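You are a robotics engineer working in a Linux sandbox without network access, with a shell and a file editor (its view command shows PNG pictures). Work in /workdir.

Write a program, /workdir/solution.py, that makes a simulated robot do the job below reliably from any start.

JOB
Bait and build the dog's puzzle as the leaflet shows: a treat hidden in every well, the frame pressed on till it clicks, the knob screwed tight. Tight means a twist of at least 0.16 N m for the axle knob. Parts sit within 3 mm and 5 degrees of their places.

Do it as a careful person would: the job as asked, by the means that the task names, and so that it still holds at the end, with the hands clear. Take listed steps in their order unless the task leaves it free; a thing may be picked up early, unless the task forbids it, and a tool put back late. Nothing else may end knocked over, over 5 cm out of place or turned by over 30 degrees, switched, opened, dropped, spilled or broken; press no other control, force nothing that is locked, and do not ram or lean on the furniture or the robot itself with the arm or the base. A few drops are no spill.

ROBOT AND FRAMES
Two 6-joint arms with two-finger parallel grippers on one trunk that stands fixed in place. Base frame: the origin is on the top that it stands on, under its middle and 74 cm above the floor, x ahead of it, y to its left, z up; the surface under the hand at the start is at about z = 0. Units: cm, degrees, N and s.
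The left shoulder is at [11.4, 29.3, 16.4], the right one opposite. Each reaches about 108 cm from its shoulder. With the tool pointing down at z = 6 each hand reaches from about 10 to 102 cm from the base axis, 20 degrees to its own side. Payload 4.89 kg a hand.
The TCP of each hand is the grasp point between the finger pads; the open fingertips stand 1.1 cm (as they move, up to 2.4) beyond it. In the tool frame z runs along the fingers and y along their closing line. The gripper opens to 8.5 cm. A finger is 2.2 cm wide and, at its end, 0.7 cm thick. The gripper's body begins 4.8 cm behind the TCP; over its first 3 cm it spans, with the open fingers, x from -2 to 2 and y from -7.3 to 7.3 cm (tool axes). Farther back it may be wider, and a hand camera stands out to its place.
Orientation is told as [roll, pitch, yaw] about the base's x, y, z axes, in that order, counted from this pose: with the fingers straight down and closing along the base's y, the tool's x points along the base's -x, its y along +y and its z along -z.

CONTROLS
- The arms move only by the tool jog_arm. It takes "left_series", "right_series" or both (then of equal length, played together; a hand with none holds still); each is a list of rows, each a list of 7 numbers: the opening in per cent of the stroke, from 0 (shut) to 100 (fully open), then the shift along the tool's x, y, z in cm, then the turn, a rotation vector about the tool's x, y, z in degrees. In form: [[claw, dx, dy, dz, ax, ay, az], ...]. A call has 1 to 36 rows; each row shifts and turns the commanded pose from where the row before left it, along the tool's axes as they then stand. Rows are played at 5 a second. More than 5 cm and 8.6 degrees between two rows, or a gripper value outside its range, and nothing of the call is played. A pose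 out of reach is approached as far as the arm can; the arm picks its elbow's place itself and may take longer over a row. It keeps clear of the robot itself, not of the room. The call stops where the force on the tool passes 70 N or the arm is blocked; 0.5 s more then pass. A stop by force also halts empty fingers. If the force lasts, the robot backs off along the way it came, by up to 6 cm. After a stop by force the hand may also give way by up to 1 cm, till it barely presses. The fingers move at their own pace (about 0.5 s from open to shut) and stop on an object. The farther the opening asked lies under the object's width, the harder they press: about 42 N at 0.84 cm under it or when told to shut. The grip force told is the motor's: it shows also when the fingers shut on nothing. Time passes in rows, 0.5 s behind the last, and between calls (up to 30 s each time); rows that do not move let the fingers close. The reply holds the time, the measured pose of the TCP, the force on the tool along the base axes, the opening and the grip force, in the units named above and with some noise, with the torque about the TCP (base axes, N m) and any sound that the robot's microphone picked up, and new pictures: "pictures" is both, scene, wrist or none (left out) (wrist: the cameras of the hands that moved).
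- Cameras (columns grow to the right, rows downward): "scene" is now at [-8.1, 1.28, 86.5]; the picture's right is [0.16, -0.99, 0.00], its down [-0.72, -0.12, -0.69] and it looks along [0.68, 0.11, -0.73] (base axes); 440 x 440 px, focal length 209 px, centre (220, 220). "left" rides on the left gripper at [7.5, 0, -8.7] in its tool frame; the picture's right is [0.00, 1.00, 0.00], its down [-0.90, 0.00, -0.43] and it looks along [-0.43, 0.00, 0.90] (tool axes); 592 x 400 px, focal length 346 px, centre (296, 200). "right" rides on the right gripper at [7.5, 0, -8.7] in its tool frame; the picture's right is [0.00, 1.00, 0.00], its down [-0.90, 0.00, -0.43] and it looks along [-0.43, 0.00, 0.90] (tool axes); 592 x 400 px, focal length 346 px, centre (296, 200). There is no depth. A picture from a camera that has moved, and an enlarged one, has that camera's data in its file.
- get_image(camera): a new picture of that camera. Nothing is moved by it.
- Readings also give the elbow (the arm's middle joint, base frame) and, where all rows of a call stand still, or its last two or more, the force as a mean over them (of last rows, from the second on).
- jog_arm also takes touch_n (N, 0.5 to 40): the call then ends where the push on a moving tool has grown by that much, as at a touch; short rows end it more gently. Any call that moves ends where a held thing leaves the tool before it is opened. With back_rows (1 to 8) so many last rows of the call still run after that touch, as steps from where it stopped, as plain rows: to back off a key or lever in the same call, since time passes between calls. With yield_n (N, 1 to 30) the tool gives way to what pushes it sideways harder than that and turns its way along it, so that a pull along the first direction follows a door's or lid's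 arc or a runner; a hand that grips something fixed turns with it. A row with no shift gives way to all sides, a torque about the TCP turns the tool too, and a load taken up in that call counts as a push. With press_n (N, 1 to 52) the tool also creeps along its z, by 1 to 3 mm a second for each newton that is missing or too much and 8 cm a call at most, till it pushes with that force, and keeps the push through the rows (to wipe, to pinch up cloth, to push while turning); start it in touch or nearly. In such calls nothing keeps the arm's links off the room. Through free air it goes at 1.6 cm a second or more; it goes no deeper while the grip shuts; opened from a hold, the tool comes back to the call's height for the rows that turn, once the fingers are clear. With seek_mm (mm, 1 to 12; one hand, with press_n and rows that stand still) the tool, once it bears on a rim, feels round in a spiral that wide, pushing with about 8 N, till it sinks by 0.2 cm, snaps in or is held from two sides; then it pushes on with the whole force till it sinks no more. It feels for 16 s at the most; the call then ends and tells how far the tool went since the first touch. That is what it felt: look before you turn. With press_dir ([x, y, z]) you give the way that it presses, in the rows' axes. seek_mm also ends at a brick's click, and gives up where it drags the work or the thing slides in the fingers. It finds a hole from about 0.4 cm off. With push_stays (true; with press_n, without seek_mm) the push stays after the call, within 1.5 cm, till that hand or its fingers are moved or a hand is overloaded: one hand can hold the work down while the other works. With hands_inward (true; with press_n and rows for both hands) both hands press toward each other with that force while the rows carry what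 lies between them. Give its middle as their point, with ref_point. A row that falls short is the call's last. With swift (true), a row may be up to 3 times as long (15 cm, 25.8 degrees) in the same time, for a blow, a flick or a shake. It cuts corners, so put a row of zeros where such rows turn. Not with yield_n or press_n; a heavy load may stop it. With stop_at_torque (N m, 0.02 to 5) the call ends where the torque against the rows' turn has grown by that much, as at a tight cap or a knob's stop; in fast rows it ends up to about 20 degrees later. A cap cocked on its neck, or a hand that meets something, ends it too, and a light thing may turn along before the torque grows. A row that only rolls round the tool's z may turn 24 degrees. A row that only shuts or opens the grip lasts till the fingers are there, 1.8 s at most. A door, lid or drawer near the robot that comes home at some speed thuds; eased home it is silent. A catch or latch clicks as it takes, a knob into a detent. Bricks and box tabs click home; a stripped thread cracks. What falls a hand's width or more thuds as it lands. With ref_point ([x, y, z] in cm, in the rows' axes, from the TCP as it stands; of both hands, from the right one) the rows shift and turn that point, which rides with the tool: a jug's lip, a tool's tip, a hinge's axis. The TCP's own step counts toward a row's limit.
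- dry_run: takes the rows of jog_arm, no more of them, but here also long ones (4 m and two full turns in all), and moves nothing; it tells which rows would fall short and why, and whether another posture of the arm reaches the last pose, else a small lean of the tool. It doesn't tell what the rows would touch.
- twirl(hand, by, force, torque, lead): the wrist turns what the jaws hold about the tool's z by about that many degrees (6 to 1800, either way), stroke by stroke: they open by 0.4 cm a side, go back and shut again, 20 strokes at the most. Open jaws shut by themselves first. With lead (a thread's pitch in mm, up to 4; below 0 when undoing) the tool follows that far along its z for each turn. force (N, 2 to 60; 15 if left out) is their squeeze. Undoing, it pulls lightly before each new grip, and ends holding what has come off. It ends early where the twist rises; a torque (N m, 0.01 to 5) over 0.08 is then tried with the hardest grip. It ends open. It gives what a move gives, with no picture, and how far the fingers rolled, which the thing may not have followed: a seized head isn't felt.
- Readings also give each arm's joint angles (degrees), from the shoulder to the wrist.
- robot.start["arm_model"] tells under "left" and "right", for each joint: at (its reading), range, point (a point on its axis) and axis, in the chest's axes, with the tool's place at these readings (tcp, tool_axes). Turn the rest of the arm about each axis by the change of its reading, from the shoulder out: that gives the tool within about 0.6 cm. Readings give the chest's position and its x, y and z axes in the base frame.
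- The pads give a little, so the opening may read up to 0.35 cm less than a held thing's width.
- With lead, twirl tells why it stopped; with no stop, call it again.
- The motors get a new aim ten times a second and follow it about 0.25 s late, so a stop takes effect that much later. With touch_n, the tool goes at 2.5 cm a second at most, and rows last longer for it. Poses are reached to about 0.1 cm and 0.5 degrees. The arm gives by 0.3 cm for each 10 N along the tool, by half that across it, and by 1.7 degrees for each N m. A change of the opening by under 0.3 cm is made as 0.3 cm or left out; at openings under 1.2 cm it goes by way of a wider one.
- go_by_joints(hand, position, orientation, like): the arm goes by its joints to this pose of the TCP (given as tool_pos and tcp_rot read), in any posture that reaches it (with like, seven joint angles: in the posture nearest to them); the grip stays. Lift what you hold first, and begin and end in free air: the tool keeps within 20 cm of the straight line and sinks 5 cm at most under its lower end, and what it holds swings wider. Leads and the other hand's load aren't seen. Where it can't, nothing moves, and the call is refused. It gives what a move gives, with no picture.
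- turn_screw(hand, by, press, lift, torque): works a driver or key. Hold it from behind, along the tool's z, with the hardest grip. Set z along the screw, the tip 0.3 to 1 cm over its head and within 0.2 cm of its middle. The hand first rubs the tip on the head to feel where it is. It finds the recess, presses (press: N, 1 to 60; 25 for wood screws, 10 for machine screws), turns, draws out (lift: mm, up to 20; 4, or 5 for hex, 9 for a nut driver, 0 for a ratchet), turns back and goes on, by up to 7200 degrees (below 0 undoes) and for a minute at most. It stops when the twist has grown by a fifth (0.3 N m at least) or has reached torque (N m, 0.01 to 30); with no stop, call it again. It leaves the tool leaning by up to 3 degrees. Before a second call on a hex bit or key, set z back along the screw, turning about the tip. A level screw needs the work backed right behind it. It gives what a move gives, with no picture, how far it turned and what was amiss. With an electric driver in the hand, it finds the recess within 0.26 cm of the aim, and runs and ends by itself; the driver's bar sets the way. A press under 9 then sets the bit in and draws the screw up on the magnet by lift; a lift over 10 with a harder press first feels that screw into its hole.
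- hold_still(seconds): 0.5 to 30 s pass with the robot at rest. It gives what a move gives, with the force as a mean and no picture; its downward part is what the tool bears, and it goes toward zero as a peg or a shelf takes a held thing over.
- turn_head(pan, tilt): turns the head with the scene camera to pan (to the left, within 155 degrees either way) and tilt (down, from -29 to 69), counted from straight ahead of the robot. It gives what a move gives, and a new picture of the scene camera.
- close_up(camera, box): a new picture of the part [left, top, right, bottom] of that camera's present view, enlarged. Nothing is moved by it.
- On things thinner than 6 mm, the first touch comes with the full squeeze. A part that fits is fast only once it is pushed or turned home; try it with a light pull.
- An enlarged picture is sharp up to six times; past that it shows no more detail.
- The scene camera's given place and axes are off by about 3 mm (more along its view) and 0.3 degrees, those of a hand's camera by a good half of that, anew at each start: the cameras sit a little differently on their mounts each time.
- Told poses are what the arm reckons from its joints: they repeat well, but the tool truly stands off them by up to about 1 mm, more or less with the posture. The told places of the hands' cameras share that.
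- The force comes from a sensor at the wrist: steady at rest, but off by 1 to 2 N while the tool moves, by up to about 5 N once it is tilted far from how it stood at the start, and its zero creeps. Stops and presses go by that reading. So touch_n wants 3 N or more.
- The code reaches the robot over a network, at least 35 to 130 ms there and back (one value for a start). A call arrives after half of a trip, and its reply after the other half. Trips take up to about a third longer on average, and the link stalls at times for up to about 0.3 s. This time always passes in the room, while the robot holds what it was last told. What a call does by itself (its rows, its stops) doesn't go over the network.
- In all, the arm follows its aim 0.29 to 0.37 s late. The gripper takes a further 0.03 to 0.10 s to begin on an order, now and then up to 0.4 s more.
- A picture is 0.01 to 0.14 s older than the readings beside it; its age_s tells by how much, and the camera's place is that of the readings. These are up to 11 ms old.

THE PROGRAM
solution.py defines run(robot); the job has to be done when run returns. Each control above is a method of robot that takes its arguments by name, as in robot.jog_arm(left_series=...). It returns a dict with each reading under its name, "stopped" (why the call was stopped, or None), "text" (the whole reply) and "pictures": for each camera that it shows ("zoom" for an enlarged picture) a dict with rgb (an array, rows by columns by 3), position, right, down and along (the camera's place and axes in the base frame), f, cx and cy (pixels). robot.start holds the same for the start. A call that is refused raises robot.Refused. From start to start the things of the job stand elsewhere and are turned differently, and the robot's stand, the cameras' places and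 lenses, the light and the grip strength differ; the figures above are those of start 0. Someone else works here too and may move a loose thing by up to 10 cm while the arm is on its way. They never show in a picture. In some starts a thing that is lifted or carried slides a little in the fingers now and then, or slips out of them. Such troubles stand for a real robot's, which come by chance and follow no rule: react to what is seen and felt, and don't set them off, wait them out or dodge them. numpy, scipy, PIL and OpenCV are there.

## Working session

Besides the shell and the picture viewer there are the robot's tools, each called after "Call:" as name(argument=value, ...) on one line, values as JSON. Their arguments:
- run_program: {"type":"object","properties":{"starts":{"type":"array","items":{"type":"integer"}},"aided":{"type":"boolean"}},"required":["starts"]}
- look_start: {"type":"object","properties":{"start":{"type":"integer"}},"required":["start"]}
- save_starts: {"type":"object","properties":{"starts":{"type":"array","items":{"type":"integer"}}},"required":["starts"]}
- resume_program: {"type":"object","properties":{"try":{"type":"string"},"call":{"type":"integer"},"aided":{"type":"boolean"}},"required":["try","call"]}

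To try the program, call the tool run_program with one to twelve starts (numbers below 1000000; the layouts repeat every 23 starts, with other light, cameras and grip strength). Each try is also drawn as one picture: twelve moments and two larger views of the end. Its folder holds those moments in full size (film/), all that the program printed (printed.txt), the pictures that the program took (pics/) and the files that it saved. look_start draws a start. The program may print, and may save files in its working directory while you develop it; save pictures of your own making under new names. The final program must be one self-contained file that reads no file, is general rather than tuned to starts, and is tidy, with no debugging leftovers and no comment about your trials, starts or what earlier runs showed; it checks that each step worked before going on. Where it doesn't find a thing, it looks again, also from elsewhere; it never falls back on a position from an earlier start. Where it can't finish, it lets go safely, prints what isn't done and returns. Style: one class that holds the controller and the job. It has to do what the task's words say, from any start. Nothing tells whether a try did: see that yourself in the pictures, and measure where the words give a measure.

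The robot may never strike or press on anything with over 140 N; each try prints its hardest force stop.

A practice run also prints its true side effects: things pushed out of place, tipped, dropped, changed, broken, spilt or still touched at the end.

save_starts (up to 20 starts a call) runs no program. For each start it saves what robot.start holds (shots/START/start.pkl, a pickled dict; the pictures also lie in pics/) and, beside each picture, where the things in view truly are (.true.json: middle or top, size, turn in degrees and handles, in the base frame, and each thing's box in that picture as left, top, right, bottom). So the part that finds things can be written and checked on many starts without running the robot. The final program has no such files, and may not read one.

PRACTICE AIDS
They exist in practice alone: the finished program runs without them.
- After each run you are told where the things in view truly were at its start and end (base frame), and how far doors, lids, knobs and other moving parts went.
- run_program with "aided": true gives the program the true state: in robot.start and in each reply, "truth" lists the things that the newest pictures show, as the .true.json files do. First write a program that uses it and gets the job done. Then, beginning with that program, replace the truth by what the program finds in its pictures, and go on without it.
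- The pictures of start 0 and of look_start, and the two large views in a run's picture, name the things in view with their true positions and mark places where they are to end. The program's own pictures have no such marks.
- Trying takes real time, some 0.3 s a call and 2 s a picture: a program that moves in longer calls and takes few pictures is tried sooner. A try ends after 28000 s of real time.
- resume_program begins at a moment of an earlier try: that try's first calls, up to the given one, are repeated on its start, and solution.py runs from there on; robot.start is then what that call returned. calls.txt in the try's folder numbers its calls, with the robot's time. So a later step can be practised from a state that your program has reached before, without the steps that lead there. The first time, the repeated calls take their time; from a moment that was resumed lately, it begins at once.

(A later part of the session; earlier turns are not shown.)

```bash
cd /workdir && ls && wc -l src/*.py && cat mk.py ed.py lg.sh sm.sh && ls runs 2>/dev/null | tail -20
```

```text
base_x.py
cal.pkl
dbg.py
dbgf.py
easels.pkl
ed.py
exp.py
grid.py
lg.sh
lib.py
meas.py
mk.py
mont.py
ov.py
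pics
runs
shots
sm.sh
solution.py
src
start0
t1.py
t10.py
t11.py
t12.py
t2.py
t3.py
t4.py
t5.py
t6.py
t7.py
t8.py
t9.py
  221 src/a_head.py
  122 src/b_motion.py
  240 src/c_vision.py
  262 src/d_find.py
  128 src/e_plan.py
  281 src/f_job.py
 1254 total
"""mk.py [clean] | [only=1,2,3] [resume=RUNDIR:STEP]"""
import sys,glob,pickle,base64,zlib
src=''.join(open(f).read() for f in sorted(glob.glob('src/*.py')))
a=dict(x.split('=') if '=' in x else (x,1) for x in sys.argv[1:])
if 'clean' not in a:
    st,first=None,0
    if 'resume' in a:
        d,first=a['resume'].split(':'); S=pickle.load(open(f'runs/{d}/dbg.pkl','rb'))['states']; n,b=(first[1:],S[int(first[1:])]) if first[0]=='@' else S['step'+first]; first=0 if first[0]=='@' else first; st=base64.b64encode(zlib.compress(b)).decode(); print('resume at call',n)
    src+=open('dbg.py').read()+f"STATE={st!r}\nFIRST={first}\nONLY={'['+a['only']+']' if 'only' in a else None}\nEXTRA=[]\n"
if 'exp' in a: src+=open('exp.py').read()
compile(src,'s','exec'); open('solution.py','w').write(src)
import re,glob
def sub(a,b):
    hits=[f for f in glob.glob('src/*.py') if a in open(f).read()]
    assert len(hits)==1 and open(hits[0]).read().count(a)==1,(hits,a)
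    s=open(hits[0]).read(); open(hits[0],'w').write(s.replace(a,b))
def method(name,new):
    """replace a whole method (with decorator)"""
    for f in glob.glob('src/*.py'):
        s=open(f).read()
        m=re.search(r'(    @staticmethod\n)?    def %s\(.*?(?=\n    @staticmethod|\n    def |\n    # -----|\n\ndef |\n\Z)'%name,s,re.S)
        if m:
            open(f,'w').write(s[:m.start()]+new.strip('\n')+'\n'+s[m.end():] if new.strip() else s[:m.start()]+s[m.end()+1:]); return
    raise KeyError(name)
#!/bin/bash
# lg.sh RUN lo hi [grep]
awk -v a=$2 -v b=$3 '($1>=a && $1<=b) || $1!~/^[0-9]+$/' runs/$1/log.txt | grep -E "${4:-.}" | sed 's/ \(left\|right\) joints allow.*//; s/jog_arm //; s/ (\(left\|right\) hand): the force on the tool changed.*//' | cut -c1-${W:-230}
#!/bin/bash
# sm.sh RUNNO : troubles
for d in runs/$1_*; do r=${d#runs/}; echo "--- $r $(tail -1 $d/log.txt)"; W=${W:-150} ./lg.sh $r 0 9999 "!!|False|lay_down|stopped|out of reach|heard|feel_h|Error" | grep -v -E "'touch_n': (4|3)|heard: snap" | sed 's/ rot\[[^]]*\]//; s/ T\[[^]]*\]//; s/twirl {[^}]*}/twirl/'; done
007_start11
008_start11
009_start1
009_start12
009_start14
009_start19
009_start21
009_start3
010_start2
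010_start21
010_start8
011_start2
012_start2
012_start4
012_start8
013_start2
014_start12
014_start14
014_start4
015_start2
```

```bash
cd /workdir && cat src/a_head.py src/b_motion.py
```

```text
"""Baits and builds the dog's puzzle in the order of its leaflet.

Lengths are in cm, angles in degrees, poses are 4 x 4 matrices in the robot's base frame.
Every part is found by its colour, measured by fitting its outline to pictures, and
measured again in the hand and in its place.
"""
from collections import namedtuple
from itertools import product
from operator import attrgetter

import cv2
import numpy as np
from scipy.optimize import least_squares
from scipy.spatial import ConvexHull
from scipy.spatial.transform import Rotation

UP = np.array([0.0, 0.0, 1.0])
FINGERS_DOWN = np.diag([-1.0, 1.0, -1.0, 1.0])
CORNERS = np.array(list(product((-1, 1), repeat=3)))
LATTICE = np.array(list(product(np.linspace(-1, 1, 9), (-1, 0, 1), np.linspace(-1, 1, 9))))


def shift(x=0.0, y=0.0, z=0.0):
    pose = np.eye(4)
    pose[:3, 3] = x, y, z
    return pose


def turn(x=0.0, y=0.0, z=0.0):
    """The turn by a rotation vector."""
    pose = np.eye(4)
    pose[:3, :3] = cv2.Rodrigues(np.radians([x, y, z]))[0]
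    return pose


def inverse(pose):
    return np.linalg.inv(pose)


def carry(pose, points):
    return np.asarray(points, float) @ pose[:3, :3].T + pose[:3, 3]


def turned_about(pose, point, rotation):
    return shift(*point) @ turn(*rotation) @ shift(*-np.asarray(point)) @ pose


def rotation_of(pose):
    return Rotation.from_matrix(pose[:3, :3]).as_rotvec(degrees=True)


def swing(start, end):
    """The rotation vector of the shortest turn from one direction to another."""
    axis = np.cross(start, end)
    size = np.linalg.norm(axis)
    return np.degrees(np.arctan2(size, np.dot(start, end))) * axis / max(size, 1e-12)


def angle_between(one, other):
    return np.linalg.norm(swing(one, other))


def tilt_of(pose):
    return np.degrees(np.arccos(np.clip(pose[2, 2], -1, 1)))


def yaw_of(pose):
    return np.degrees(np.arctan2(pose[1, 0] - pose[0, 1], pose[0, 0] + pose[1, 1]))


def wrap(angle, period=360.0):
    return (angle + period / 2) % period - period / 2


def apart(one, other):
    """The level distance between two poses."""
    return np.linalg.norm(one[:2, 3] - other[:2, 3])


def circle(radius, z, x=0.0, y=0.0, count=32):
    angles = np.linspace(0, 2 * np.pi, count, endpoint=False)
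    return np.c_[x + radius * np.cos(angles), y + radius * np.sin(angles), np.full(count, z)]


def oblong(half_x, half_y, radius, z):
    points = carry(turn(z=0.1), circle(radius, z))
    points[:, :2] += np.sign(points[:, :2]) * [half_x - radius, half_y - radius]
    return points


def lobes(radius, z):
    return circle(radius * (1 + 0.045 * np.cos(np.arange(64) * np.pi / 4)), z, count=64)


def lathe(*profile, section=circle):
    return np.vstack([section(radius, z) for radius, z in profile])


def prism(outline, height):
    return np.vstack([outline, outline + height * UP])


def swivel(z):
    points = np.vstack([circle(1.62, z, x=-3.48), circle(2.42, z, x=3.28)])
    return points[ConvexHull(points[:, :2]).vertices]


def skin(corners):
    """Points all over the convex hull of the corners."""
    faces = corners[ConvexHull(corners).simplices]
    points = np.linspace(faces, np.roll(faces, 1, axis=1), 32).reshape(-1, 3)
    return points[np.unique(np.round(points / 0.3), axis=0, return_index=True)[1]]


# Places on the puzzle's base, from the middle of its top face.
AXLE, PIN_HOLE, SWIVEL_WELL = (-5.2, -9.0), (-1.7, -9.0), (1.6, -9.0)
SLIDER_WELLS = [(-5.0, 0.0), (5.0, 0.0)]
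CONE_WELLS = [(5.8, 8.2), (0.0, 10.8), (-5.8, 8.2)]
MAT_TOP, BASE_TOP, RAIL_HEIGHT, AXLE_HEIGHT = 1.0, 3.2, 0.8, 7.2
MAT_HALF, BASE_HALF = (17.0, 43.0), (9.5, 14.5)
TABLE = np.array([(x, y, -MAT_TOP) for x in (-38, 21) for y in (-60, 60)])
IRONING_BOARD_Y, IRONING_BOARD_TOP = -56.0, 15.0
EASEL_HALF, EASEL_HEIGHT, EASEL_LEAN, EASEL_DEPTH = 21.0, 26.3, 14.8, 18.3

# A shape is made of convex pieces, listed from the top down, and of rims: sharp edges that
# show from above. Its origin is the middle of its underside.
PIECES = {
    "treat": [lathe((1.15, 0), (1.3, 0.15), (1.3, 1.05), (1.15, 1.2))],
    "slider": [lathe((0.78, 0.7), (0.78, 2.55), (0.55, 2.8)), prism(oblong(2.4, 2.2, 0.4, 0), 0.7)],
    "frame": [prism(oblong(9.0, 2.92, 0.6, 0), 0.9)],
    "cone": [lathe((1.1, 2.9), (1.1, 4.3), (0.8, 4.6)),
             lathe((2.1, 0), (2.2, 0.1), (2.2, 0.95), (2.0, 1.6), (1.1, 2.9))],
    "orange cup": [prism(swivel(0), 2.0)],
    "yellow cup": [prism(swivel(0), 2.0)],
    "lid": [prism(swivel(0), 1.0)],
    "ring": [lathe((1.34, 0), (1.4, 0.06), (1.4, 0.74), (1.34, 0.8))],
    "knob": [lathe((1.1, 0), (1.62, 0.6), (1.62, 1.95), (1.31, 2.2), section=lobes)],
    "pin": [lathe((0.9, 6.0), (0.9, 7.9), (0.6, 8.2)), lathe((0.25, 0), (0.4, 0.25), (0.4, 6.0))],
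    "holder": [lathe((1.4, 0), (1.4, 2.2))],
    "axle": [lathe((0.6, 0), (0.6, 5.8), (0.4, AXLE_HEIGHT))],
    "rail": [prism(oblong(9.0, 2.9, 0.5, 0), RAIL_HEIGHT)],
    "base": [prism(oblong(*BASE_HALF, 2.3, -2.2), 2.2)],
    "mat": [oblong(16.55, 42.55, 0.2, 0)],
    "easel": [np.array([(x, y, z) for x, z in ((0, 0.4), (-EASEL_LEAN, EASEL_HEIGHT))
                        for y in (-EASEL_HALF, EASEL_HALF)]),
              np.array([(x, y, 0.2) for x in (-1, -EASEL_DEPTH)
                        for y in (-EASEL_HALF, EASEL_HALF)])],
}
CUP_RIMS = [circle(0.63, 2, x=-3.48), circle(0.44, 2), circle(1.63, 2, x=3.28), swivel(2)]
RIMS = {
    "treat": [circle(1.3, 1.05)],
    "slider": [circle(0.55, 2.8), oblong(2.4, 2.2, 0.4, 0.7)],
    "frame": [oblong(6.97, 1.67, 0.5, 0.9), circle(0.34, 0.9, x=8.3), circle(0.34, 0.9, x=-8.3),
              oblong(9.0, 2.92, 0.6, 0.9)],
    "cone": [circle(0.8, 4.6), circle(1.1, 4.3)],
    "orange cup": CUP_RIMS,
    "yellow cup": CUP_RIMS,
    "lid": [circle(0.63, 1, x=-3.48), circle(0.44, 1), swivel(1)],
    "ring": [circle(0.64, 0.7), circle(1.4, 0.74)],
    "knob": [lobes(1.31, 2.2), lobes(1.62, 1.95)],
    "pin": [circle(0.6, 8.2)],
    "base": ([circle(1.63, 0, *well) for well in SLIDER_WELLS + [SWIVEL_WELL]]
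             + [circle(2.26, 0, *well) for well in CONE_WELLS] + [circle(0.42, 0, *PIN_HOLE)]),
}
SKINS = {kind: np.vstack([skin(piece) for piece in pieces])
         for kind, pieces in PIECES.items() if kind not in ("base", "mat", "easel")}
SKINS.update({kind: SKINS[kind][(np.abs(SKINS[kind][:, :2]) > window).any(1)]
              for kind, window in (("rail", (7.5, 2.2)), ("frame", (7.0, 1.7)))})
SKINS["easel"] = np.array(
    [(-0.4 - EASEL_LEAN * up, y, EASEL_HEIGHT * up)
     for up in np.linspace(0, 1, 21) for y in np.linspace(-EASEL_HALF, EASEL_HALF, 29)]
    + [(-EASEL_DEPTH + 3.3 * up, y, 25 * up) for up in np.linspace(0, 1, 21) for y in (-12.6, 12.6)])

# count: how many there are; symmetry: the least turn that leaves it alike; level: the height of
# what shows most from above. The fingers take it at `grip` (x, and the height of their tips),
# where it is `width` across, closing along its y or turned from that by steps of `grip_step`.
Kind = namedtuple("Kind", "count symmetry level width grip grip_step")
ROUND = 15
KINDS = {
    "cone": Kind(3, ROUND, 1.3, 2.2, (0, 2.9), ROUND),
    "slider": Kind(2, 180, 0.6, 1.6, (0, 1.1), 90),
    "frame": Kind(1, 180, 0.6, 5.8, (0, 0.18), 180),
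    "lid": Kind(1, 360, 0.6, 4.05, (-1, 0.2), 180),
    "yellow cup": Kind(1, 360, 1.2, 4.05, (-1, 0.4), 180),
    "orange cup": Kind(1, 360, 1.2, 4.05, (-1, 0.4), 180),
    "pin": Kind(1, ROUND, 7.1, 1.8, (0, 6.2), ROUND),
    "treat": Kind(8, ROUND, 0.7, 2.6, (0, 0.35), ROUND),
    "ring": Kind(1, ROUND, 0.6, 2.8, (0, 0.18), ROUND),
    "knob": Kind(1, 45, 1.6, 3.25, (0, 0.45), 45),
}
PLAIN = {"ring", "knob"}
SWIVELS = {"orange cup", "yellow cup", "lid"}
TWO_SIDED = {"ring", "treat"}
STUBBY = {"ring", "treat", "knob"}
Part = namedtuple("Part", "kind pose score", defaults=[1.0])
Load = namedtuple("Load", "kind in_hand")
SCORE = attrgetter("score")
# How far a guessed pose may be off, as three shifts and three turns: standing flat, or anyhow.
FLAT, ANYHOW = (1, 1, 0.03, 0.1, 0.1, 20), (1, 1, 1, 20, 20, 20)

SIDE = {"left": 1, "right": -1}
PARKED = {"left": shift(30, 27.5, 36) @ FINGERS_DOWN, "right": shift(36, -32, 34) @ FINGERS_DOWN}
FULL_OPENING, FIRM_SQUEEZE, SOFT_SQUEEZE = 8.5, 1.0, 0.33
# The knuckles, the gripper's body and the camera in the tool's frame: (middle, half size).
HAND_BOXES = [((0, 0, -7.2), (2, 6.2, 2.4)), ((0, 0, -18.2), (4, 4, 10.4)),
              ((7, 0, -10.4), (3.5, 2.8, 3))]
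TIGHTENING_TWIST, THREAD_LEAD = 0.24, 1.25
ATTEMPTS = 4


class Unfinished(Exception):
    """A step of the job can't be done."""


class Setback(Unfinished):
    """An attempt has failed, and another one may do better."""


class PuzzleBuilder:
    """Moves the arms, reads the pictures and builds the puzzle."""

    def __init__(self, robot):
        self.robot = robot
        self.now = dict(robot.start)
        self.opening = {hand: FULL_OPENING for hand in SIDE}
        self.mount = {camera: np.eye(4) for camera in ("scene", *SIDE)}
        self.grey = {camera: np.log([101.0, 99.0, 96.0]) for camera in self.mount}
        self.wide = {camera: self.develop(robot.start["pictures"][camera], camera)
                     for camera in self.mount}
        self.hand = "right"
        self.at_rest = True
        self.sounds = ""
        self.base = self.mat = self.easel = self.easel_home = self.holder = self.load = None
        self.loose, self.mistaken, self.fallen = [], [], None
        self.placed = [Part("axle", shift(*AXLE)), Part("rail", shift())]

    # ------------------------------------------------------------------ motion

    def call(self, control, **arguments):
        reply = getattr(self.robot, control)(**arguments)
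        self.now.update(reply)
        self.at_rest = control == "hold_still"
        self.sounds += str(reply.get("heard", ""))
        return reply

    def rest(self):
        if not self.at_rest:
            self.call("hold_still", seconds=0.5)

    def reading(self, name):
        return np.array(self.now[f"{self.hand}_{name}"])

    def tool(self, hand=None):
        hand = hand or self.hand
        pose = shift(*self.now[hand + "_tool_pos"])
        pose[:3, :3] = Rotation.from_euler("xyz", self.now[hand + "_tcp_rot"], True).as_matrix()
        return pose @ FINGERS_DOWN

    def heading(self, pose):
        """The direction in which the arm points when its tool has this pose."""
        side = SIDE[self.hand]
        x, y = carry(pose, -24.2 * UP)[:2] - [6, 42 * side]
        return np.degrees(np.arctan2(y, x) + side * np.arcsin(13.4 / max(np.hypot(x, y), 13.4)))

    def stance(self, pose):
        """The tool's place, lean and yaw; the yaw is counted as the wrist has to turn."""
        heading = self.heading(pose)
        return np.r_[pose[:3, 3], swing(UP, -pose[:3, 2])[:2],
                     heading + wrap(yaw_of(pose @ FINGERS_DOWN) - heading)]

    def path(self, start, goal, stride, bend=8):
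        first, last = self.stance(start), self.stance(goal)
        count = max(np.linalg.norm((last - first)[:3]) / stride,
                    np.linalg.norm((last - first)[3:]) / bend)
        return [shift(*at[:3]) @ turn(*at[3:5]) @ turn(z=at[5]) @ FINGERS_DOWN
                for at in np.linspace(first, last, int(count) + 2)]

    def series(self, steps):
        claw = 100 * float(np.clip(self.opening[self.hand] / FULL_OPENING, 0, 1))
        return {self.hand + "_series":
                [[claw, *step[:3, 3].tolist(), *rotation_of(step).tolist()] for step in steps]}

    def jog(self, steps, **options):
        reply = self.call("jog_arm", **self.series(steps), **options)
        if self.load and not self.holding():
            raise Setback(f"the {self.load.kind} has slipped from the fingers")
        return reply

    @staticmethod
    def strides(poses):
        return [inverse(one) @ other for one, other in zip(poses, poses[1:])]

    def reaches(self, *goals):
        """Whether the arm can take up these poses, one after the other."""
        poses = [self.tool()]
        for goal in goals:
            poses += self.path(poses[-1], goal, 40, 40)[1:]
        return "fall short" not in self.robot.dry_run(**self.series(self.strides(poses)))["text"]

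    def move(self, goal, stride=4.0, **options):
        """Moves the tool straight to the goal; tells whether it got there."""
        steps = self.strides(self.path(self.tool(), goal, stride))
        for first in range(0, len(steps), 36):
            if self.jog(steps[first:first + 36], **options)["stopped"]:
                break
        miss = inverse(goal) @ self.tool()
        return np.linalg.norm(miss[:3, 3]) < 0.8 and np.linalg.norm(rotation_of(miss)) < 3

    def settle(self, goal):
        """Comes to the goal repeatedly by the same run-up, which takes out the motors' play."""
        away = inverse(goal) @ shift(0.4, 0.4, 0.7) @ turned_about(goal, goal[:3, 3], [1.5] * 3)
        for _ in range(4):
            miss = inverse(self.tool()) @ goal
            if np.linalg.norm(miss[:2, 3]) < 0.02 and np.abs(rotation_of(miss)).max() < 0.13:
                break
            self.jog([miss @ away, np.eye(4), np.eye(4), inverse(away), np.eye(4)])

    def rise(self, height, stride=2.0):
        self.move(shift(z=height) @ self.tool(), stride)

    def set_opening(self, width):
        self.opening[self.hand] = width
        self.jog([np.eye(4)] * 2)

    def travel(self, goal):
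        """Goes up, across and down to the goal, as low as the things in between allow."""
        start = self.tool()
        things = self.obstacles()
        width = max(self.reading("width"), self.opening[self.hand])
        for level in max(start[2, 3], goal[2, 3]) + np.arange(16):
            over = [shift(z=level - pose[2, 3]) @ pose for pose in (start, goal)]
            if all(min(self.gaps(pose, width, things)) > 0.8 for pose in self.path(*over, 1.5)):
                break
        legs = [over[0]] * int(level > start[2, 3]) + [over[1]] + [goal] * int(level > goal[2, 3])
        if not all(self.move(leg) for leg in legs):
            raise Setback("the arm was stopped on its way")

    def use(self, hand):
        """Parks the working hand if the other one is wanted."""
        if hand != self.hand:
            self.travel(PARKED[self.hand])
            self.hand = hand
```

```bash
cd /workdir && cat src/c_vision.py src/d_find.py
```

```text
    # ------------------------------------------------------------------ pictures

    @staticmethod
    def project(view, points):
        seen = carry(view["to_camera"], points)
        return view["centre"] + view["f"] * seen[..., :2] / np.maximum(seen[..., 2:], 0.5)

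    @staticmethod
    def sample(image, pixels):
        maps = (pixels.reshape(len(pixels), -1, 2) - 0.5).astype(np.float32)
        values = cv2.remap(image, maps, None, cv2.INTER_LINEAR)
        return values.reshape(pixels.shape[:-1] + image.shape[2:])

    def paint(self, mask, view, points, value):
        hull = cv2.convexHull(self.project(view, points).astype(np.float32))
        cv2.fillConvexPoly(mask, np.round(hull - 0.5).astype(np.int32), value)

    def develop(self, picture, camera):
        """A view: the picture's redness, yellowness and brightness, and its true camera pose."""
        told = shift(*picture["position"])
        told[:3, :3] = np.c_[picture["right"], picture["down"], picture["along"]]
        pose = told @ self.mount[camera]
        light = np.log(cv2.GaussianBlur(picture["rgb"].astype(np.float32), (0, 0), 0.8) + 8)
        red, green, blue = np.moveaxis(light - self.grey[camera], -1, 0).astype(np.float32)
        view = {"told": told, "pose": pose, "to_camera": inverse(pose),
                "f": picture["f"], "centre": np.array([picture["cx"], picture["cy"]]),
                "colour": np.dstack([red - green, green - blue, green])}
        free = np.zeros(green.shape, np.float32)
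        free[1:-1, 1:-1] = 1
        view["carrier"] = np.eye(4) if camera == "scene" else self.tool(camera)
        if camera != "scene":
            for middle, half in self.finger_boxes(self.now[camera + "_width"] + 0.1):
                self.paint(free, view, carry(view["carrier"], middle + (half + 0.1) * CORNERS), 0)
        view["free"] = cv2.erode(free, np.ones((5, 5)))
        return view

    def look(self, camera=None):
        camera = camera or self.hand
        self.rest()
        picture = self.robot.get_image(camera=camera)["pictures"][camera]
        self.wide[camera] = self.develop(picture, camera)
        return self.wide[camera]

    def zoom(self, kind, pose, margin, camera=None):
        """An enlarged view of a part and a margin around it."""
        camera = camera or self.hand
        self.rest()
        wide = self.wide[camera]
        if camera != "scene":
            pose = wide["carrier"] @ inverse(self.tool()) @ pose
        points = carry(pose, np.vstack(PIECES[kind]))[:, None] + 0.7 * margin * CORNERS
        pixels = self.project(wide, points.reshape(-1, 3))
        low = np.clip(pixels.min(0), 0, 2 * wide["centre"] - 40)
        high = np.clip(pixels.max(0), low + 40, 2 * wide["centre"])
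        reply = self.robot.close_up(camera=camera, box=[int(edge) for edge in (*low, *high)])
        return self.develop(reply["pictures"]["zoom"], camera)

    def without(self, view, parts):
        """The view with these parts blanked out."""
        free = view["free"].copy()
        for part in parts:
            for piece in PIECES[part.kind]:
                points = (piece[:, None] + 0.12 * CORNERS).reshape(-1, 3)
                self.paint(free, view, carry(part.pose, points), 0)
        return dict(view, free=free)

    def balance(self, view, camera):
        """Takes the mat as the grey by which this camera's colours are judged."""
        grid = np.array(list(product(range(-15, 16), range(-42, 43), [0])), float)
        pixels = self.project(view, carry(self.mat, grid[np.abs(grid[:, 1]) > 17]))
        seen = self.sample(view["free"], pixels) > 0.5
        red, yellow, bright = np.median(self.sample(view["colour"], pixels)[seen], axis=0)
        self.grey[camera] = self.grey[camera] + bright + [red, 0, -yellow]
        view["colour"] -= np.float32([red, yellow, bright])

    @staticmethod
    def likeness(kind, colour):
        """How much each colour is that of the part, from 0 to 1."""
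        red, yellow, bright = np.moveaxis(colour, -1, 0)

        def ramp(value, none, full):
            return np.clip((value - none) / (full - none), 0, 1)

        if kind == "treat":
            return (ramp(red + yellow, 0.6, 1.0) * ramp(red - 0.3 * yellow, 0.0, 0.08)
                    * ramp(red - 0.8 * yellow, 0.06, -0.02))
        if kind == "slider":
            return ramp(red, 0.0, 0.14) * ramp(yellow, -0.08, -0.28)
        if kind == "cone":
            return ramp(red, 0.0, -0.12) * ramp(yellow, -0.05, -0.2)
        if kind == "frame":
            return ramp(red, -0.08, -0.25) * ramp(np.abs(yellow) + 0.45 * red, 0.05, -0.03)
        if kind == "lid":
            return ramp(red, -0.04, -0.18) * ramp(yellow + 0.45 * red, -0.03, 0.07)
        if kind == "yellow cup":
            return ramp(yellow - 2.2 * red, 0.15, 0.35) * ramp(red, -0.15, -0.08)
        if kind == "orange cup":
            return (ramp(red - 0.28 * yellow + 0.19 * bright, 0.18, 0.31)
                    * ramp(yellow - 0.25 * red, 0.03, 0.1))
        if kind == "pin":
            return ramp(red - 1.6 * np.abs(yellow), 0.15, 0.35)
        plain = ramp(np.abs(red) + np.abs(yellow), 0.42, 0.25)
        if kind == "knob":
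            return plain * ramp(bright, 0.35, -0.9)
        return plain * ramp(bright, 0.1, 0.5) * ramp(yellow, 0.35, 0.08)

    # ------------------------------------------------------------------ outlines

    def edges(self, kind, pose, view):
        """Points on the part's visible edges: (places, picture normals, is on the outline)."""
        loops = []
        for piece in PIECES[kind]:
            points = carry(pose, piece)
            pixels = self.project(view, points)
            order = cv2.convexHull(pixels.astype(np.float32), returnPoints=False)[:, 0]
            loops.append((points[order], pixels[order]))
        outlines = len(loops)
        tops = [points[:, 2].max() for points in PIECES[kind] + RIMS.get(kind, [])]
        sight = view["pose"][:3, 3] - pose[:3, 3]
        if sight @ pose[:3, 2] > 0.3 * np.linalg.norm(sight):
            rims = [carry(pose, rim) for rim in RIMS.get(kind, [])]
            loops += [(rim, self.project(view, rim)) for rim in rims]
        sides = []
        for points, pixels in loops:
            run = np.r_[pixels[1:], pixels[:1]] - pixels
            length = np.hypot(*run.T) + 1e-9
            sides.append((length, run[:, ::-1] * [1, -1] / length[:, None]))
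        spacing = max(sum(length.sum() for length, _ in sides) / 240, 2.0)
        found = []
        for index, ((points, _), (length, normals)) in enumerate(zip(loops, sides)):
            along = np.interp(np.arange(0, length.sum(), spacing), np.r_[0, length.cumsum()],
                              np.arange(len(length) + 1))
            side, share = along.astype(int) % len(length), (along % 1)[:, None]
            places = points[side] * (1 - share) + points[(side + 1) % len(points)] * share
            pixels, shown = self.project(view, places), np.ones(len(places), bool)
            for other in range(outlines):
                if other != index and (index < outlines or tops[other] > tops[index] + 0.4):
                    walls = sides[other][1]
                    shown &= (pixels @ walls.T - (loops[other][1] * walls).sum(1)).max(1) > 1
            found.append((places[shown], normals[side][shown],
                          np.full(shown.sum(), index < outlines)))
        return [np.concatenate(column) for column in zip(*found)]

    def match(self, kind, pose, view, reach):
        """Looks across each edge, up to `reach` cm, for the edge in the picture.

        Gives the edge points, their normals, how far off the picture's edges are (pixels)
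        and how distinct they are (0 to 1).
        """
        places, normals, outer = self.edges(kind, pose, view)
        pixels = self.project(view, places)
        span = max(reach * view["f"] / np.linalg.norm(places.mean(0) - view["pose"][:3, 3]), 2.5)
        seen = self.sample(view["free"], pixels) > 0.5
        if seen.sum() < 8:
            return places[:0], normals[:0], np.zeros(0), np.zeros(0)
        places, normals, outer, pixels = places[seen], normals[seen], outer[seen], pixels[seen]
        step = max(span / 12, 1.0)
        count = int(span / step) + 2
        offsets = np.arange(-count, count + 1) * step
        line = pixels[:, None] + offsets[None, :, None] * normals[:, None]
        aside = (normals[:, ::-1] * [1.5, -1.5])[:, None]
        colour = sum(self.sample(view["colour"], line + k * aside) for k in (-1, 0, 1)) / 3
        change = colour[:, 2:] - colour[:, :-2]
        strength = np.linalg.norm(change * [1, 1, 0.6], axis=-1)
        if kind in KINDS and kind not in PLAIN:
            like = self.likeness(kind, colour)
            leaving = np.clip(like[:, :-2] - like[:, 2:], -0.1, 0.3)
            strength *= np.where(outer[:, None], 0.5 + 5 * leaving, 1)
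        free = self.sample(view["free"], line) > 0.5
        strength *= free[:, 2:] & free[:, :-2]
        before, here, after = strength[:, :-2], strength[:, 1:-1], strength[:, 2:]
        nearness = np.exp(-(offsets[2:-2] / span) ** 2)
        merit = ((here >= before) & (here > after)) * np.sqrt(here) * nearness
        best = np.arange(len(places)), merit.argmax(1)
        before, here, after = before[best], here[best], after[best]
        peak = np.clip((after - before) / np.maximum(4 * here - 2 * (before + after), 1e-6), -1, 1)
        distinct = (merit[best] > 0) * here ** 2 / (here ** 2 + 0.04 ** 2)
        return places, normals, offsets[2:-2][best[1]] + peak * step, distinct

    def fit(self, kind, guess, views, slack, reaches=(0.8, 0.5, 0.3, 0.2, 0.12, 0.08, 0.05),
            axes=np.eye(3)):
        """Moves a guessed pose till the part's edges lie on those in the views.

        `slack` is how far the guess may be off: three shifts and three turns along `axes`.
        """
        pose, moved = guess, np.zeros(6)
        slack = np.r_[slack[:3], np.radians(slack[3:])]
        for reach in reaches:
            middle = self.middle(kind, pose)
            normal, pull = np.eye(6), -moved
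            for view in views:
                places, normals, off, weight = self.match(kind, pose, view, reach)
                seen = carry(view["to_camera"], places)
                way = np.c_[normals, -(normals * seen[:, :2]).sum(1) / seen[:, 2]]
                way = way @ view["pose"][:3, :3].T
                rows = np.c_[way @ axes, np.cross(places - middle, way) @ axes] * slack
                pixel = seen[:, 2] / view["f"]
                spread = np.maximum(0.4 * reach, 0.7 * pixel)
                weight = weight / (spread ** 2 + (off * pixel) ** 2) / 4
                normal += rows.T @ (rows * weight[:, None])
                pull += rows.T @ (off * pixel * weight)
            step = np.linalg.solve(normal, pull)
            moved += step
            step = step * slack
            pose = shift(*axes @ step[:3]) @ turned_about(pose, middle, np.degrees(axes @ step[3:]))
        return pose

    def agreement(self, kind, pose, views):
        """The share of the part's edges that the views show where this pose has them."""
        shares = []
        for view in views:
            places, _, off, distinct = self.match(kind, pose, view, 0.1)
            if not len(places):
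                return 0.0
            scale = view["f"] / np.linalg.norm(places.mean(0) - view["pose"][:3, 3])
            shares.append(np.mean(distinct * np.exp(-(off / max(0.045 * scale, 1.3)) ** 2)))
        return float(np.mean(shares))

    def best_fit(self, kind, guesses, views, slack, axes=np.eye(3)):
        """The best of the fits from several guesses and from poses scattered around the best."""
        def rated(guess, reaches):
            pose = self.fit(kind, guess, views, slack, reaches, axes)
            lowest = carry(pose, np.vstack(PIECES[kind]))[:, 2].min()
            return Part(kind, pose, self.agreement(kind, pose, views) + min(lowest + 0.3, 0))

        fine = (0.3, 0.2, 0.2, 0.12, 0.12, 0.08, 0.05)
        rough = sorted((rated(guess, (1.2, 0.8, 0.5, 0.3, 0.2)) for guess in guesses), key=SCORE)
        best = max((rated(part.pose, fine) for part in rough[-5:]), key=SCORE)
        scatter = np.where(np.greater(slack, [0.5] * 3 + [5] * 3), np.minimum(slack, ANYHOW), 0)
        for step in np.random.default_rng(0).normal(0, 0.4, (8 * (scatter > 0).sum(), 6)) * scatter:
            guess = turned_about(best.pose, self.middle(kind, best.pose), axes @ step[3:])
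            other = rated(shift(*axes @ step[:3]) @ guess, (0.8, 0.5) + fine)
            if other.score > best.score + 0.02:
                best = other
        return best

    @staticmethod
    def middle(kind, pose):
        return carry(pose, UP * PIECES[kind][0][:, 2].max() / 2)

    # ------------------------------------------------------------------ the work place

    def find_base(self):
        """Finds the light base on its dark mat with the head's camera."""
        for head in (None, (0, 55), (25, 55), (-25, 55)):
            if head:
                self.call("turn_head", pan=head[0], tilt=head[1])
            view = self.look("scene")
            grid = np.dstack(np.meshgrid(np.arange(20.0, 85), np.arange(-42.0, 43), BASE_TOP))
            red, yellow, bright = np.moveaxis(
                self.sample(view["colour"], self.project(view, grid)), -1, 0)
            light = bright - np.abs(red) - np.abs(yellow)
            contrast = cv2.blur(light, (19, 29)) - cv2.blur(light, (25, 35))
            place = grid[np.unravel_index(contrast.argmax(), contrast.shape)]
            guesses = [shift(*place) @ turn(z=yaw) for yaw in range(-15, 16, 5)]
            _, base, agreement = self.best_fit(
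                "base", guesses, [self.zoom("base", shift(*place), 6, "scene")], (3, 3, 0, 0, 0, 9))
            if agreement > 0.5:
                self.base, self.mat = base, base @ shift(3, 0, MAT_TOP - BASE_TOP)
                return
        raise Unfinished("the puzzle's base isn't in sight")

    def find_easel(self):
        """Measures the leaflet's easel, which stands between the robot and the mat."""
        x = self.mat[0, 3] - MAT_HALF[0] - 6
        view = self.zoom("easel", shift(x, 6), 14, "scene")
        guesses = [shift(x + dx, y) @ turn(z=yaw)
                   for dx, y, yaw in product((-4, -2, 0, 2, 4), range(-4, 21, 2), (-7, 0, 7))]
        _, self.easel, agreement = self.best_fit("easel", guesses, [view], (5, 5, 0, 0, 0, 10))
        if agreement < 0.2:
            raise Unfinished("the leaflet's easel isn't in sight")

    def calibrate(self):
        """Finds how the hand's camera sits on its mount, from several views of the base."""
        views = []
        for y, z, yaw in ((-8, 19, 0), (0, 18, -80), (0, 11, 0), (0, 18, 80), (8, 19, 0)):
            side = SIDE[self.hand]
            self.travel(self.base @ shift(0, -y * side, z) @ turn(z=yaw) @ FINGERS_DOWN)
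            views.append(self.look())
        for _ in range(3):
            sightings = []
            for view in views:
                view["pose"] = view["told"] @ self.mount[self.hand]
                view["to_camera"] = inverse(view["pose"])
                pose = self.fit("base", self.base, [view], (1, 1, 0.3, 0.3, 0.3, 2))
                places, normals, off, weight = self.match("base", pose, view, 0.1)
                sightings.append((view, carry(inverse(pose), places), normals, weight,
                                  (self.project(view, places) * normals).sum(1) + off))

            def unpack(values):
                return (shift(*values[:3]) @ turn(*values[3:6]),
                        self.base @ shift(*values[6:8]) @ turn(z=values[8]))

            def misses(values):
                mount, base = unpack(values)
                found = [2 * values[:6]]
                for view, places, normals, weight, seen in sightings:
                    moved = dict(view, to_camera=inverse(view["told"] @ mount))
                    pixels = self.project(moved, carry(base, places))
                    found.append(weight * ((pixels * normals).sum(1) - seen))
                return np.concatenate(found)

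            best = least_squares(misses, np.zeros(9), loss="cauchy", f_scale=0.5)
            self.mount[self.hand], self.base = unpack(best.x)
        if self.agreement("base", self.base, views) < 0.5:
            raise Unfinished("the hand's camera doesn't show the base where it should be")

    def follow_base(self):
        """Measures the base anew from where the hand is now."""
        hidden = [part for part in self.built() if part.kind not in ("treat", "rail")]
        if self.load:
            hidden.append(Part(self.load.kind, self.tool() @ self.load.in_hand))
        views = [self.without(self.look(), hidden)]
        base = self.fit("base", self.base, views, (0.5, 0.5, 0.05, 0.05, 0.05, 1),
                        (0.4, 0.25, 0.15, 0.1, 0.05))
        if self.agreement("base", base, views) < 0.3:
            guesses = [self.base @ shift(*step) for step in product(range(-10, 11, 2), repeat=2)]
            _, base, agreement = self.best_fit("base", guesses, views, FLAT)
            if agreement < 0.3:
                raise Setback("the base isn't where it was")
        self.base = base

    def built(self):
        return [Part(part.kind, self.base @ part.pose) for part in self.placed]

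    def ground(self, points):
        """The height of what lies under each point."""
        on_mat, on_base = (carry(inverse(pose), points)[..., :2] for pose in (self.mat, self.base))
        return np.select([(np.abs(on_base) < BASE_HALF).all(-1),
                          (np.abs(on_mat) < MAT_HALF).all(-1), on_mat[..., 1] < IRONING_BOARD_Y],
                         [BASE_TOP, MAT_TOP, IRONING_BOARD_TOP], 0.0)

    # ------------------------------------------------------------------ loose parts

    @staticmethod
    def stamps(kind, yaw):
        """Weights, at three to the cm, for the part's footprint and for a band around it."""
        outline = carry(turn(z=yaw), np.vstack(PIECES[kind]))
        half = int(3 * np.abs(outline[:, :2]).max()) + 4
        inside = np.zeros((2 * half + 1,) * 2, np.uint8)
        holes = [carry(turn(z=yaw), RIMS[kind][0])] if kind in ("frame", "ring") else []
        for points, value in zip([outline] + holes, (1, 0)):
            corners = cv2.convexHull(np.round(16 * (2.8 * points[:, :2] + half)).astype(np.int32))
            cv2.fillConvexPoly(inside, corners, value, shift=4)
        around = cv2.dilate(inside, cv2.getStructuringElement(cv2.MORPH_ELLIPSE, (7, 7))) - inside
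        return inside / inside.sum(), around / around.sum()

    def roundness(self, kind, view, grid):
        """How fully each point of the grid is circled by sharp edges of the part's size."""
        def colour(offset):
            return self.sample(view["colour"], self.project(view, carry(self.mat, grid + offset)))

        slope = (colour([0.1, 0, 0]) - colour([-0.1, 0, 0])
                 + 1j * (colour([0, 0.1, 0]) - colour([0, -0.1, 0])))
        grain = (slope ** 2).sum(-1) / ((np.abs(slope) ** 2).sum(-1) + 0.15 ** 2)
        offsets = (np.arange(-6, 7) + 1j * np.arange(-6, 7)[:, None]) / 3
        band = np.abs(np.abs(offsets) - KINDS[kind].width / 2 + 0.1) < 0.35
        shares = []
        for way in (1, 1j, -1, -1j):
            arc = band & (np.abs(np.angle(offsets * way)) < 1.1)
            weights = arc * np.exp(2j * np.angle(offsets)) / arc.sum()
            shares.append(cv2.filter2D(grain.real, -1, weights.real)
                          + cv2.filter2D(grain.imag, -1, weights.imag))
        return (np.mean(shares, axis=0) + np.min(shares, axis=0)) / 2

    def spots(self, kind, view):
        """Patches on the table with the part's colour and footprint, as roughly placed parts."""
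        table = np.zeros_like(view["free"])
        self.paint(table, view, carry(self.mat, TABLE), 1)
        free = table * view["free"]
        grid = np.dstack(np.meshgrid(np.arange(-114, 78) / 3, np.arange(-192, 192) / 3,
                                     KINDS[kind].level))
        pixels = self.project(view, carry(self.mat, grid))
        like = self.sample(self.likeness(kind, view["colour"]) * free, pixels)
        seen = self.sample(free, pixels)
        yaws = range(0, KINDS[kind].symmetry, 45 if kind in PLAIN else ROUND)
        scores = []
        for yaw in yaws:
            inside, around = (
                cv2.filter2D(like, -1, stamp) / np.maximum(cv2.filter2D(seen, -1, stamp), least)
                for stamp, least in zip(self.stamps(kind, yaw), (0.8, 0.05)))
            scores.append(inside - around)
        best, turns = np.max(scores, axis=0), np.argmax(scores, axis=0)
        if kind in PLAIN:
            best = 0.4 * best + self.roundness(kind, view, grid) * np.minimum(4 * inside, 1)
        found = []
        while best.max() > (0.35 if kind == "treat" else 0.2) and len(found) < KINDS[kind].count + 3:
            at = np.unravel_index(best.argmax(), best.shape)
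            pose = self.mat @ shift(*grid[at][:2]) @ turn(z=yaws[turns[at]])
            found.append(Part(kind, pose, best[at]))
            best[np.linalg.norm(grid - grid[at], axis=-1) < 0.85 * np.ptp(SKINS[kind][:, 0])] = 0
        return found

    def notice(self, view):
        """Brings the list of loose parts up to date with what the view shows."""
        for kind in KINDS:
            missing = KINDS[kind].count - sum(part.kind == kind for part in self.placed)
            hidden = [Part("easel", self.easel)]
            hidden += [part for part in self.built() if part.kind == kind]
            if kind in PLAIN or kind == "treat":
                hidden += [part for part in self.loose + self.built()
                           if part.kind in SWIVELS and part.score > 0.3]
            if self.holder is not None and kind != "pin":
                hidden.append(Part("holder", self.holder))
            if kind in PLAIN and kind != self.fallen:
                hidden.append(Part("base", self.base))
            found = self.spots(kind, self.without(view, hidden)) if missing else []
            found = [part for part in found if not any(
                other.kind == kind and apart(other.pose, part.pose) < 1.5 for other in self.mistaken)]
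            kept = [part for part in self.loose if part.kind == kind and self.sample(
                view["free"], self.project(view, carry(part.pose, SKINS[kind]))).mean() < 0.9]
            known = []
            for part in sorted(found + kept, key=lambda part: -part.score):
                if all(apart(part.pose, other.pose) > 0.8 * np.ptp(SKINS[kind][:, 1])
                       for other in known):
                    known.append(part)
            self.loose = [part for part in self.loose if part.kind != kind] + known[:missing]
            if kind == "pin" and self.holder is None and known and known[0].score > 0.5:
                self.holder = known[0].pose

    def survey(self, stations=((-12, 30), (-2, 12))):
        """Looks over this hand's half of the table from high up."""
        for x, y in stations:
            self.opening[self.hand] = FULL_OPENING
            self.travel(self.mat @ shift(x, y * SIDE[self.hand], 34) @ FINGERS_DOWN @ turn(y=12))
            view = self.look()
            self.balance(view, self.hand)
            self.mat = self.fit("mat", self.mat, [view], (1, 1, 0, 0, 0, 1))
            self.notice(view)

    def hover(self, part, aside=0.0):
        """Brings the hand's camera over a part, or by so much to either side."""
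        point, things = carry(part.pose, UP * KINDS[part.kind].level), self.obstacles()
        poses = [shift(*point) @ turn(z=yaw) @ shift(-1.5, side, height) @ FINGERS_DOWN
                 for height in (14, 18) for yaw in range(0, 360, 30) for side in {aside, -aside}]
        self.opening[self.hand] = FULL_OPENING
        poses.sort(key=lambda pose: self.strain(pose) + pose[2, 3] / 8
                   + self.crowding(pose, FULL_OPENING, things, 1.5))
        self.travel(next(filter(self.reaches, poses), poses[0]))

    def postures(self, part, view, tilts):
        """Ways in which a part may rest, by these tilts, where the view shows it."""
        anchor = UP * KINDS[part.kind].level
        point = carry(part.pose, anchor)
        sight = point - view["pose"][:3, 3]
        yaws = {ROUND: [0], 45: [0, 15, 30], 180: [0, 90],
                360: [-15, 15, 165, 195]}[KINDS[part.kind].symmetry]
        for tilt, yaw in product(tilts, yaws):
            for way in range(0, 360, 360 if tilt == 0 else 90 if tilt < 80 else 30):
                pose = turned_about(part.pose @ turn(z=yaw), point,
                                    tilt * (self.mat @ turn(z=way))[:3, 0])
                for _ in range(2):
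                    points = carry(pose, SKINS[part.kind] if tilt else [0 * UP])
                    pose = shift(*sight / sight[2] * (self.ground(points) - points[:, 2]).max()) @ pose
                yield pose

    def measure(self, part):
        """The exact pose of a part that was noticed from where the hand is now."""
        kind = part.kind
        views = [self.zoom(kind, part.pose, 2.0)]
        flat = self.best_fit(kind, self.postures(part, views[0], [0]), views, FLAT)
        even = np.ptp(self.ground(carry(flat.pose, 1.2 * SKINS[kind]))) == 0
        if flat.score > (0.6 if even else 0.75):
            return flat
        self.hover(part, aside=11)
        views.append(self.zoom(kind, part.pose, 2.5))
        flat = self.best_fit(kind, self.postures(part, views[0], [0]), views, FLAT)
        tilts = (0, 12) if np.ptp(SKINS[kind][:, 0]) > 6 else (0, 15, 35, 55, 95)
        leaning = self.best_fit(kind, self.postures(part, views[0], tilts), views, ANYHOW)
        return leaning if leaning.score > flat.score + 0.1 else flat

    def locate(self, kind, around=None):
        """Finds a loose part of this kind, and leaves the nearer hand over it."""
        searches = [(hand, stations) for stations in (((-12, 30), (-2, 12)), ((6, 34), (-16, 20)))
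                    for hand in sorted(SIDE, key=lambda hand: hand != self.hand)]
        for _ in range(24):
            known = [part for part in self.loose if part.kind == kind]
            if not known:
                if not searches:
                    break
                hand, stations = searches.pop(0)
                self.use(hand)
                self.mistaken = [] if len(searches) == 1 else self.mistaken
                self.survey(stations)
                continue
            expected = max(known, key=lambda part: min(part.score, 0.45)
                           - apart(part.pose, self.base if around is None else around) / 500)
            self.use("left" if (inverse(self.base) @ expected.pose)[1, 3]
                     > (-15 if self.hand == "left" else 15) else "right")
            self.hover(expected)
            self.notice(self.look())
            near = [part for part in self.loose
                    if part.kind == kind and apart(part.pose, expected.pose) < 3]
            if near:
                seen = max(near, key=lambda part: part.score)
                part = self.measure(seen)
                self.loose = [other for other in self.loose if other is not seen]
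                if part.score > 0.5:
                    return part
                self.mistaken.append(seen)
        raise Unfinished(f"no loose {kind} is in sight")
```

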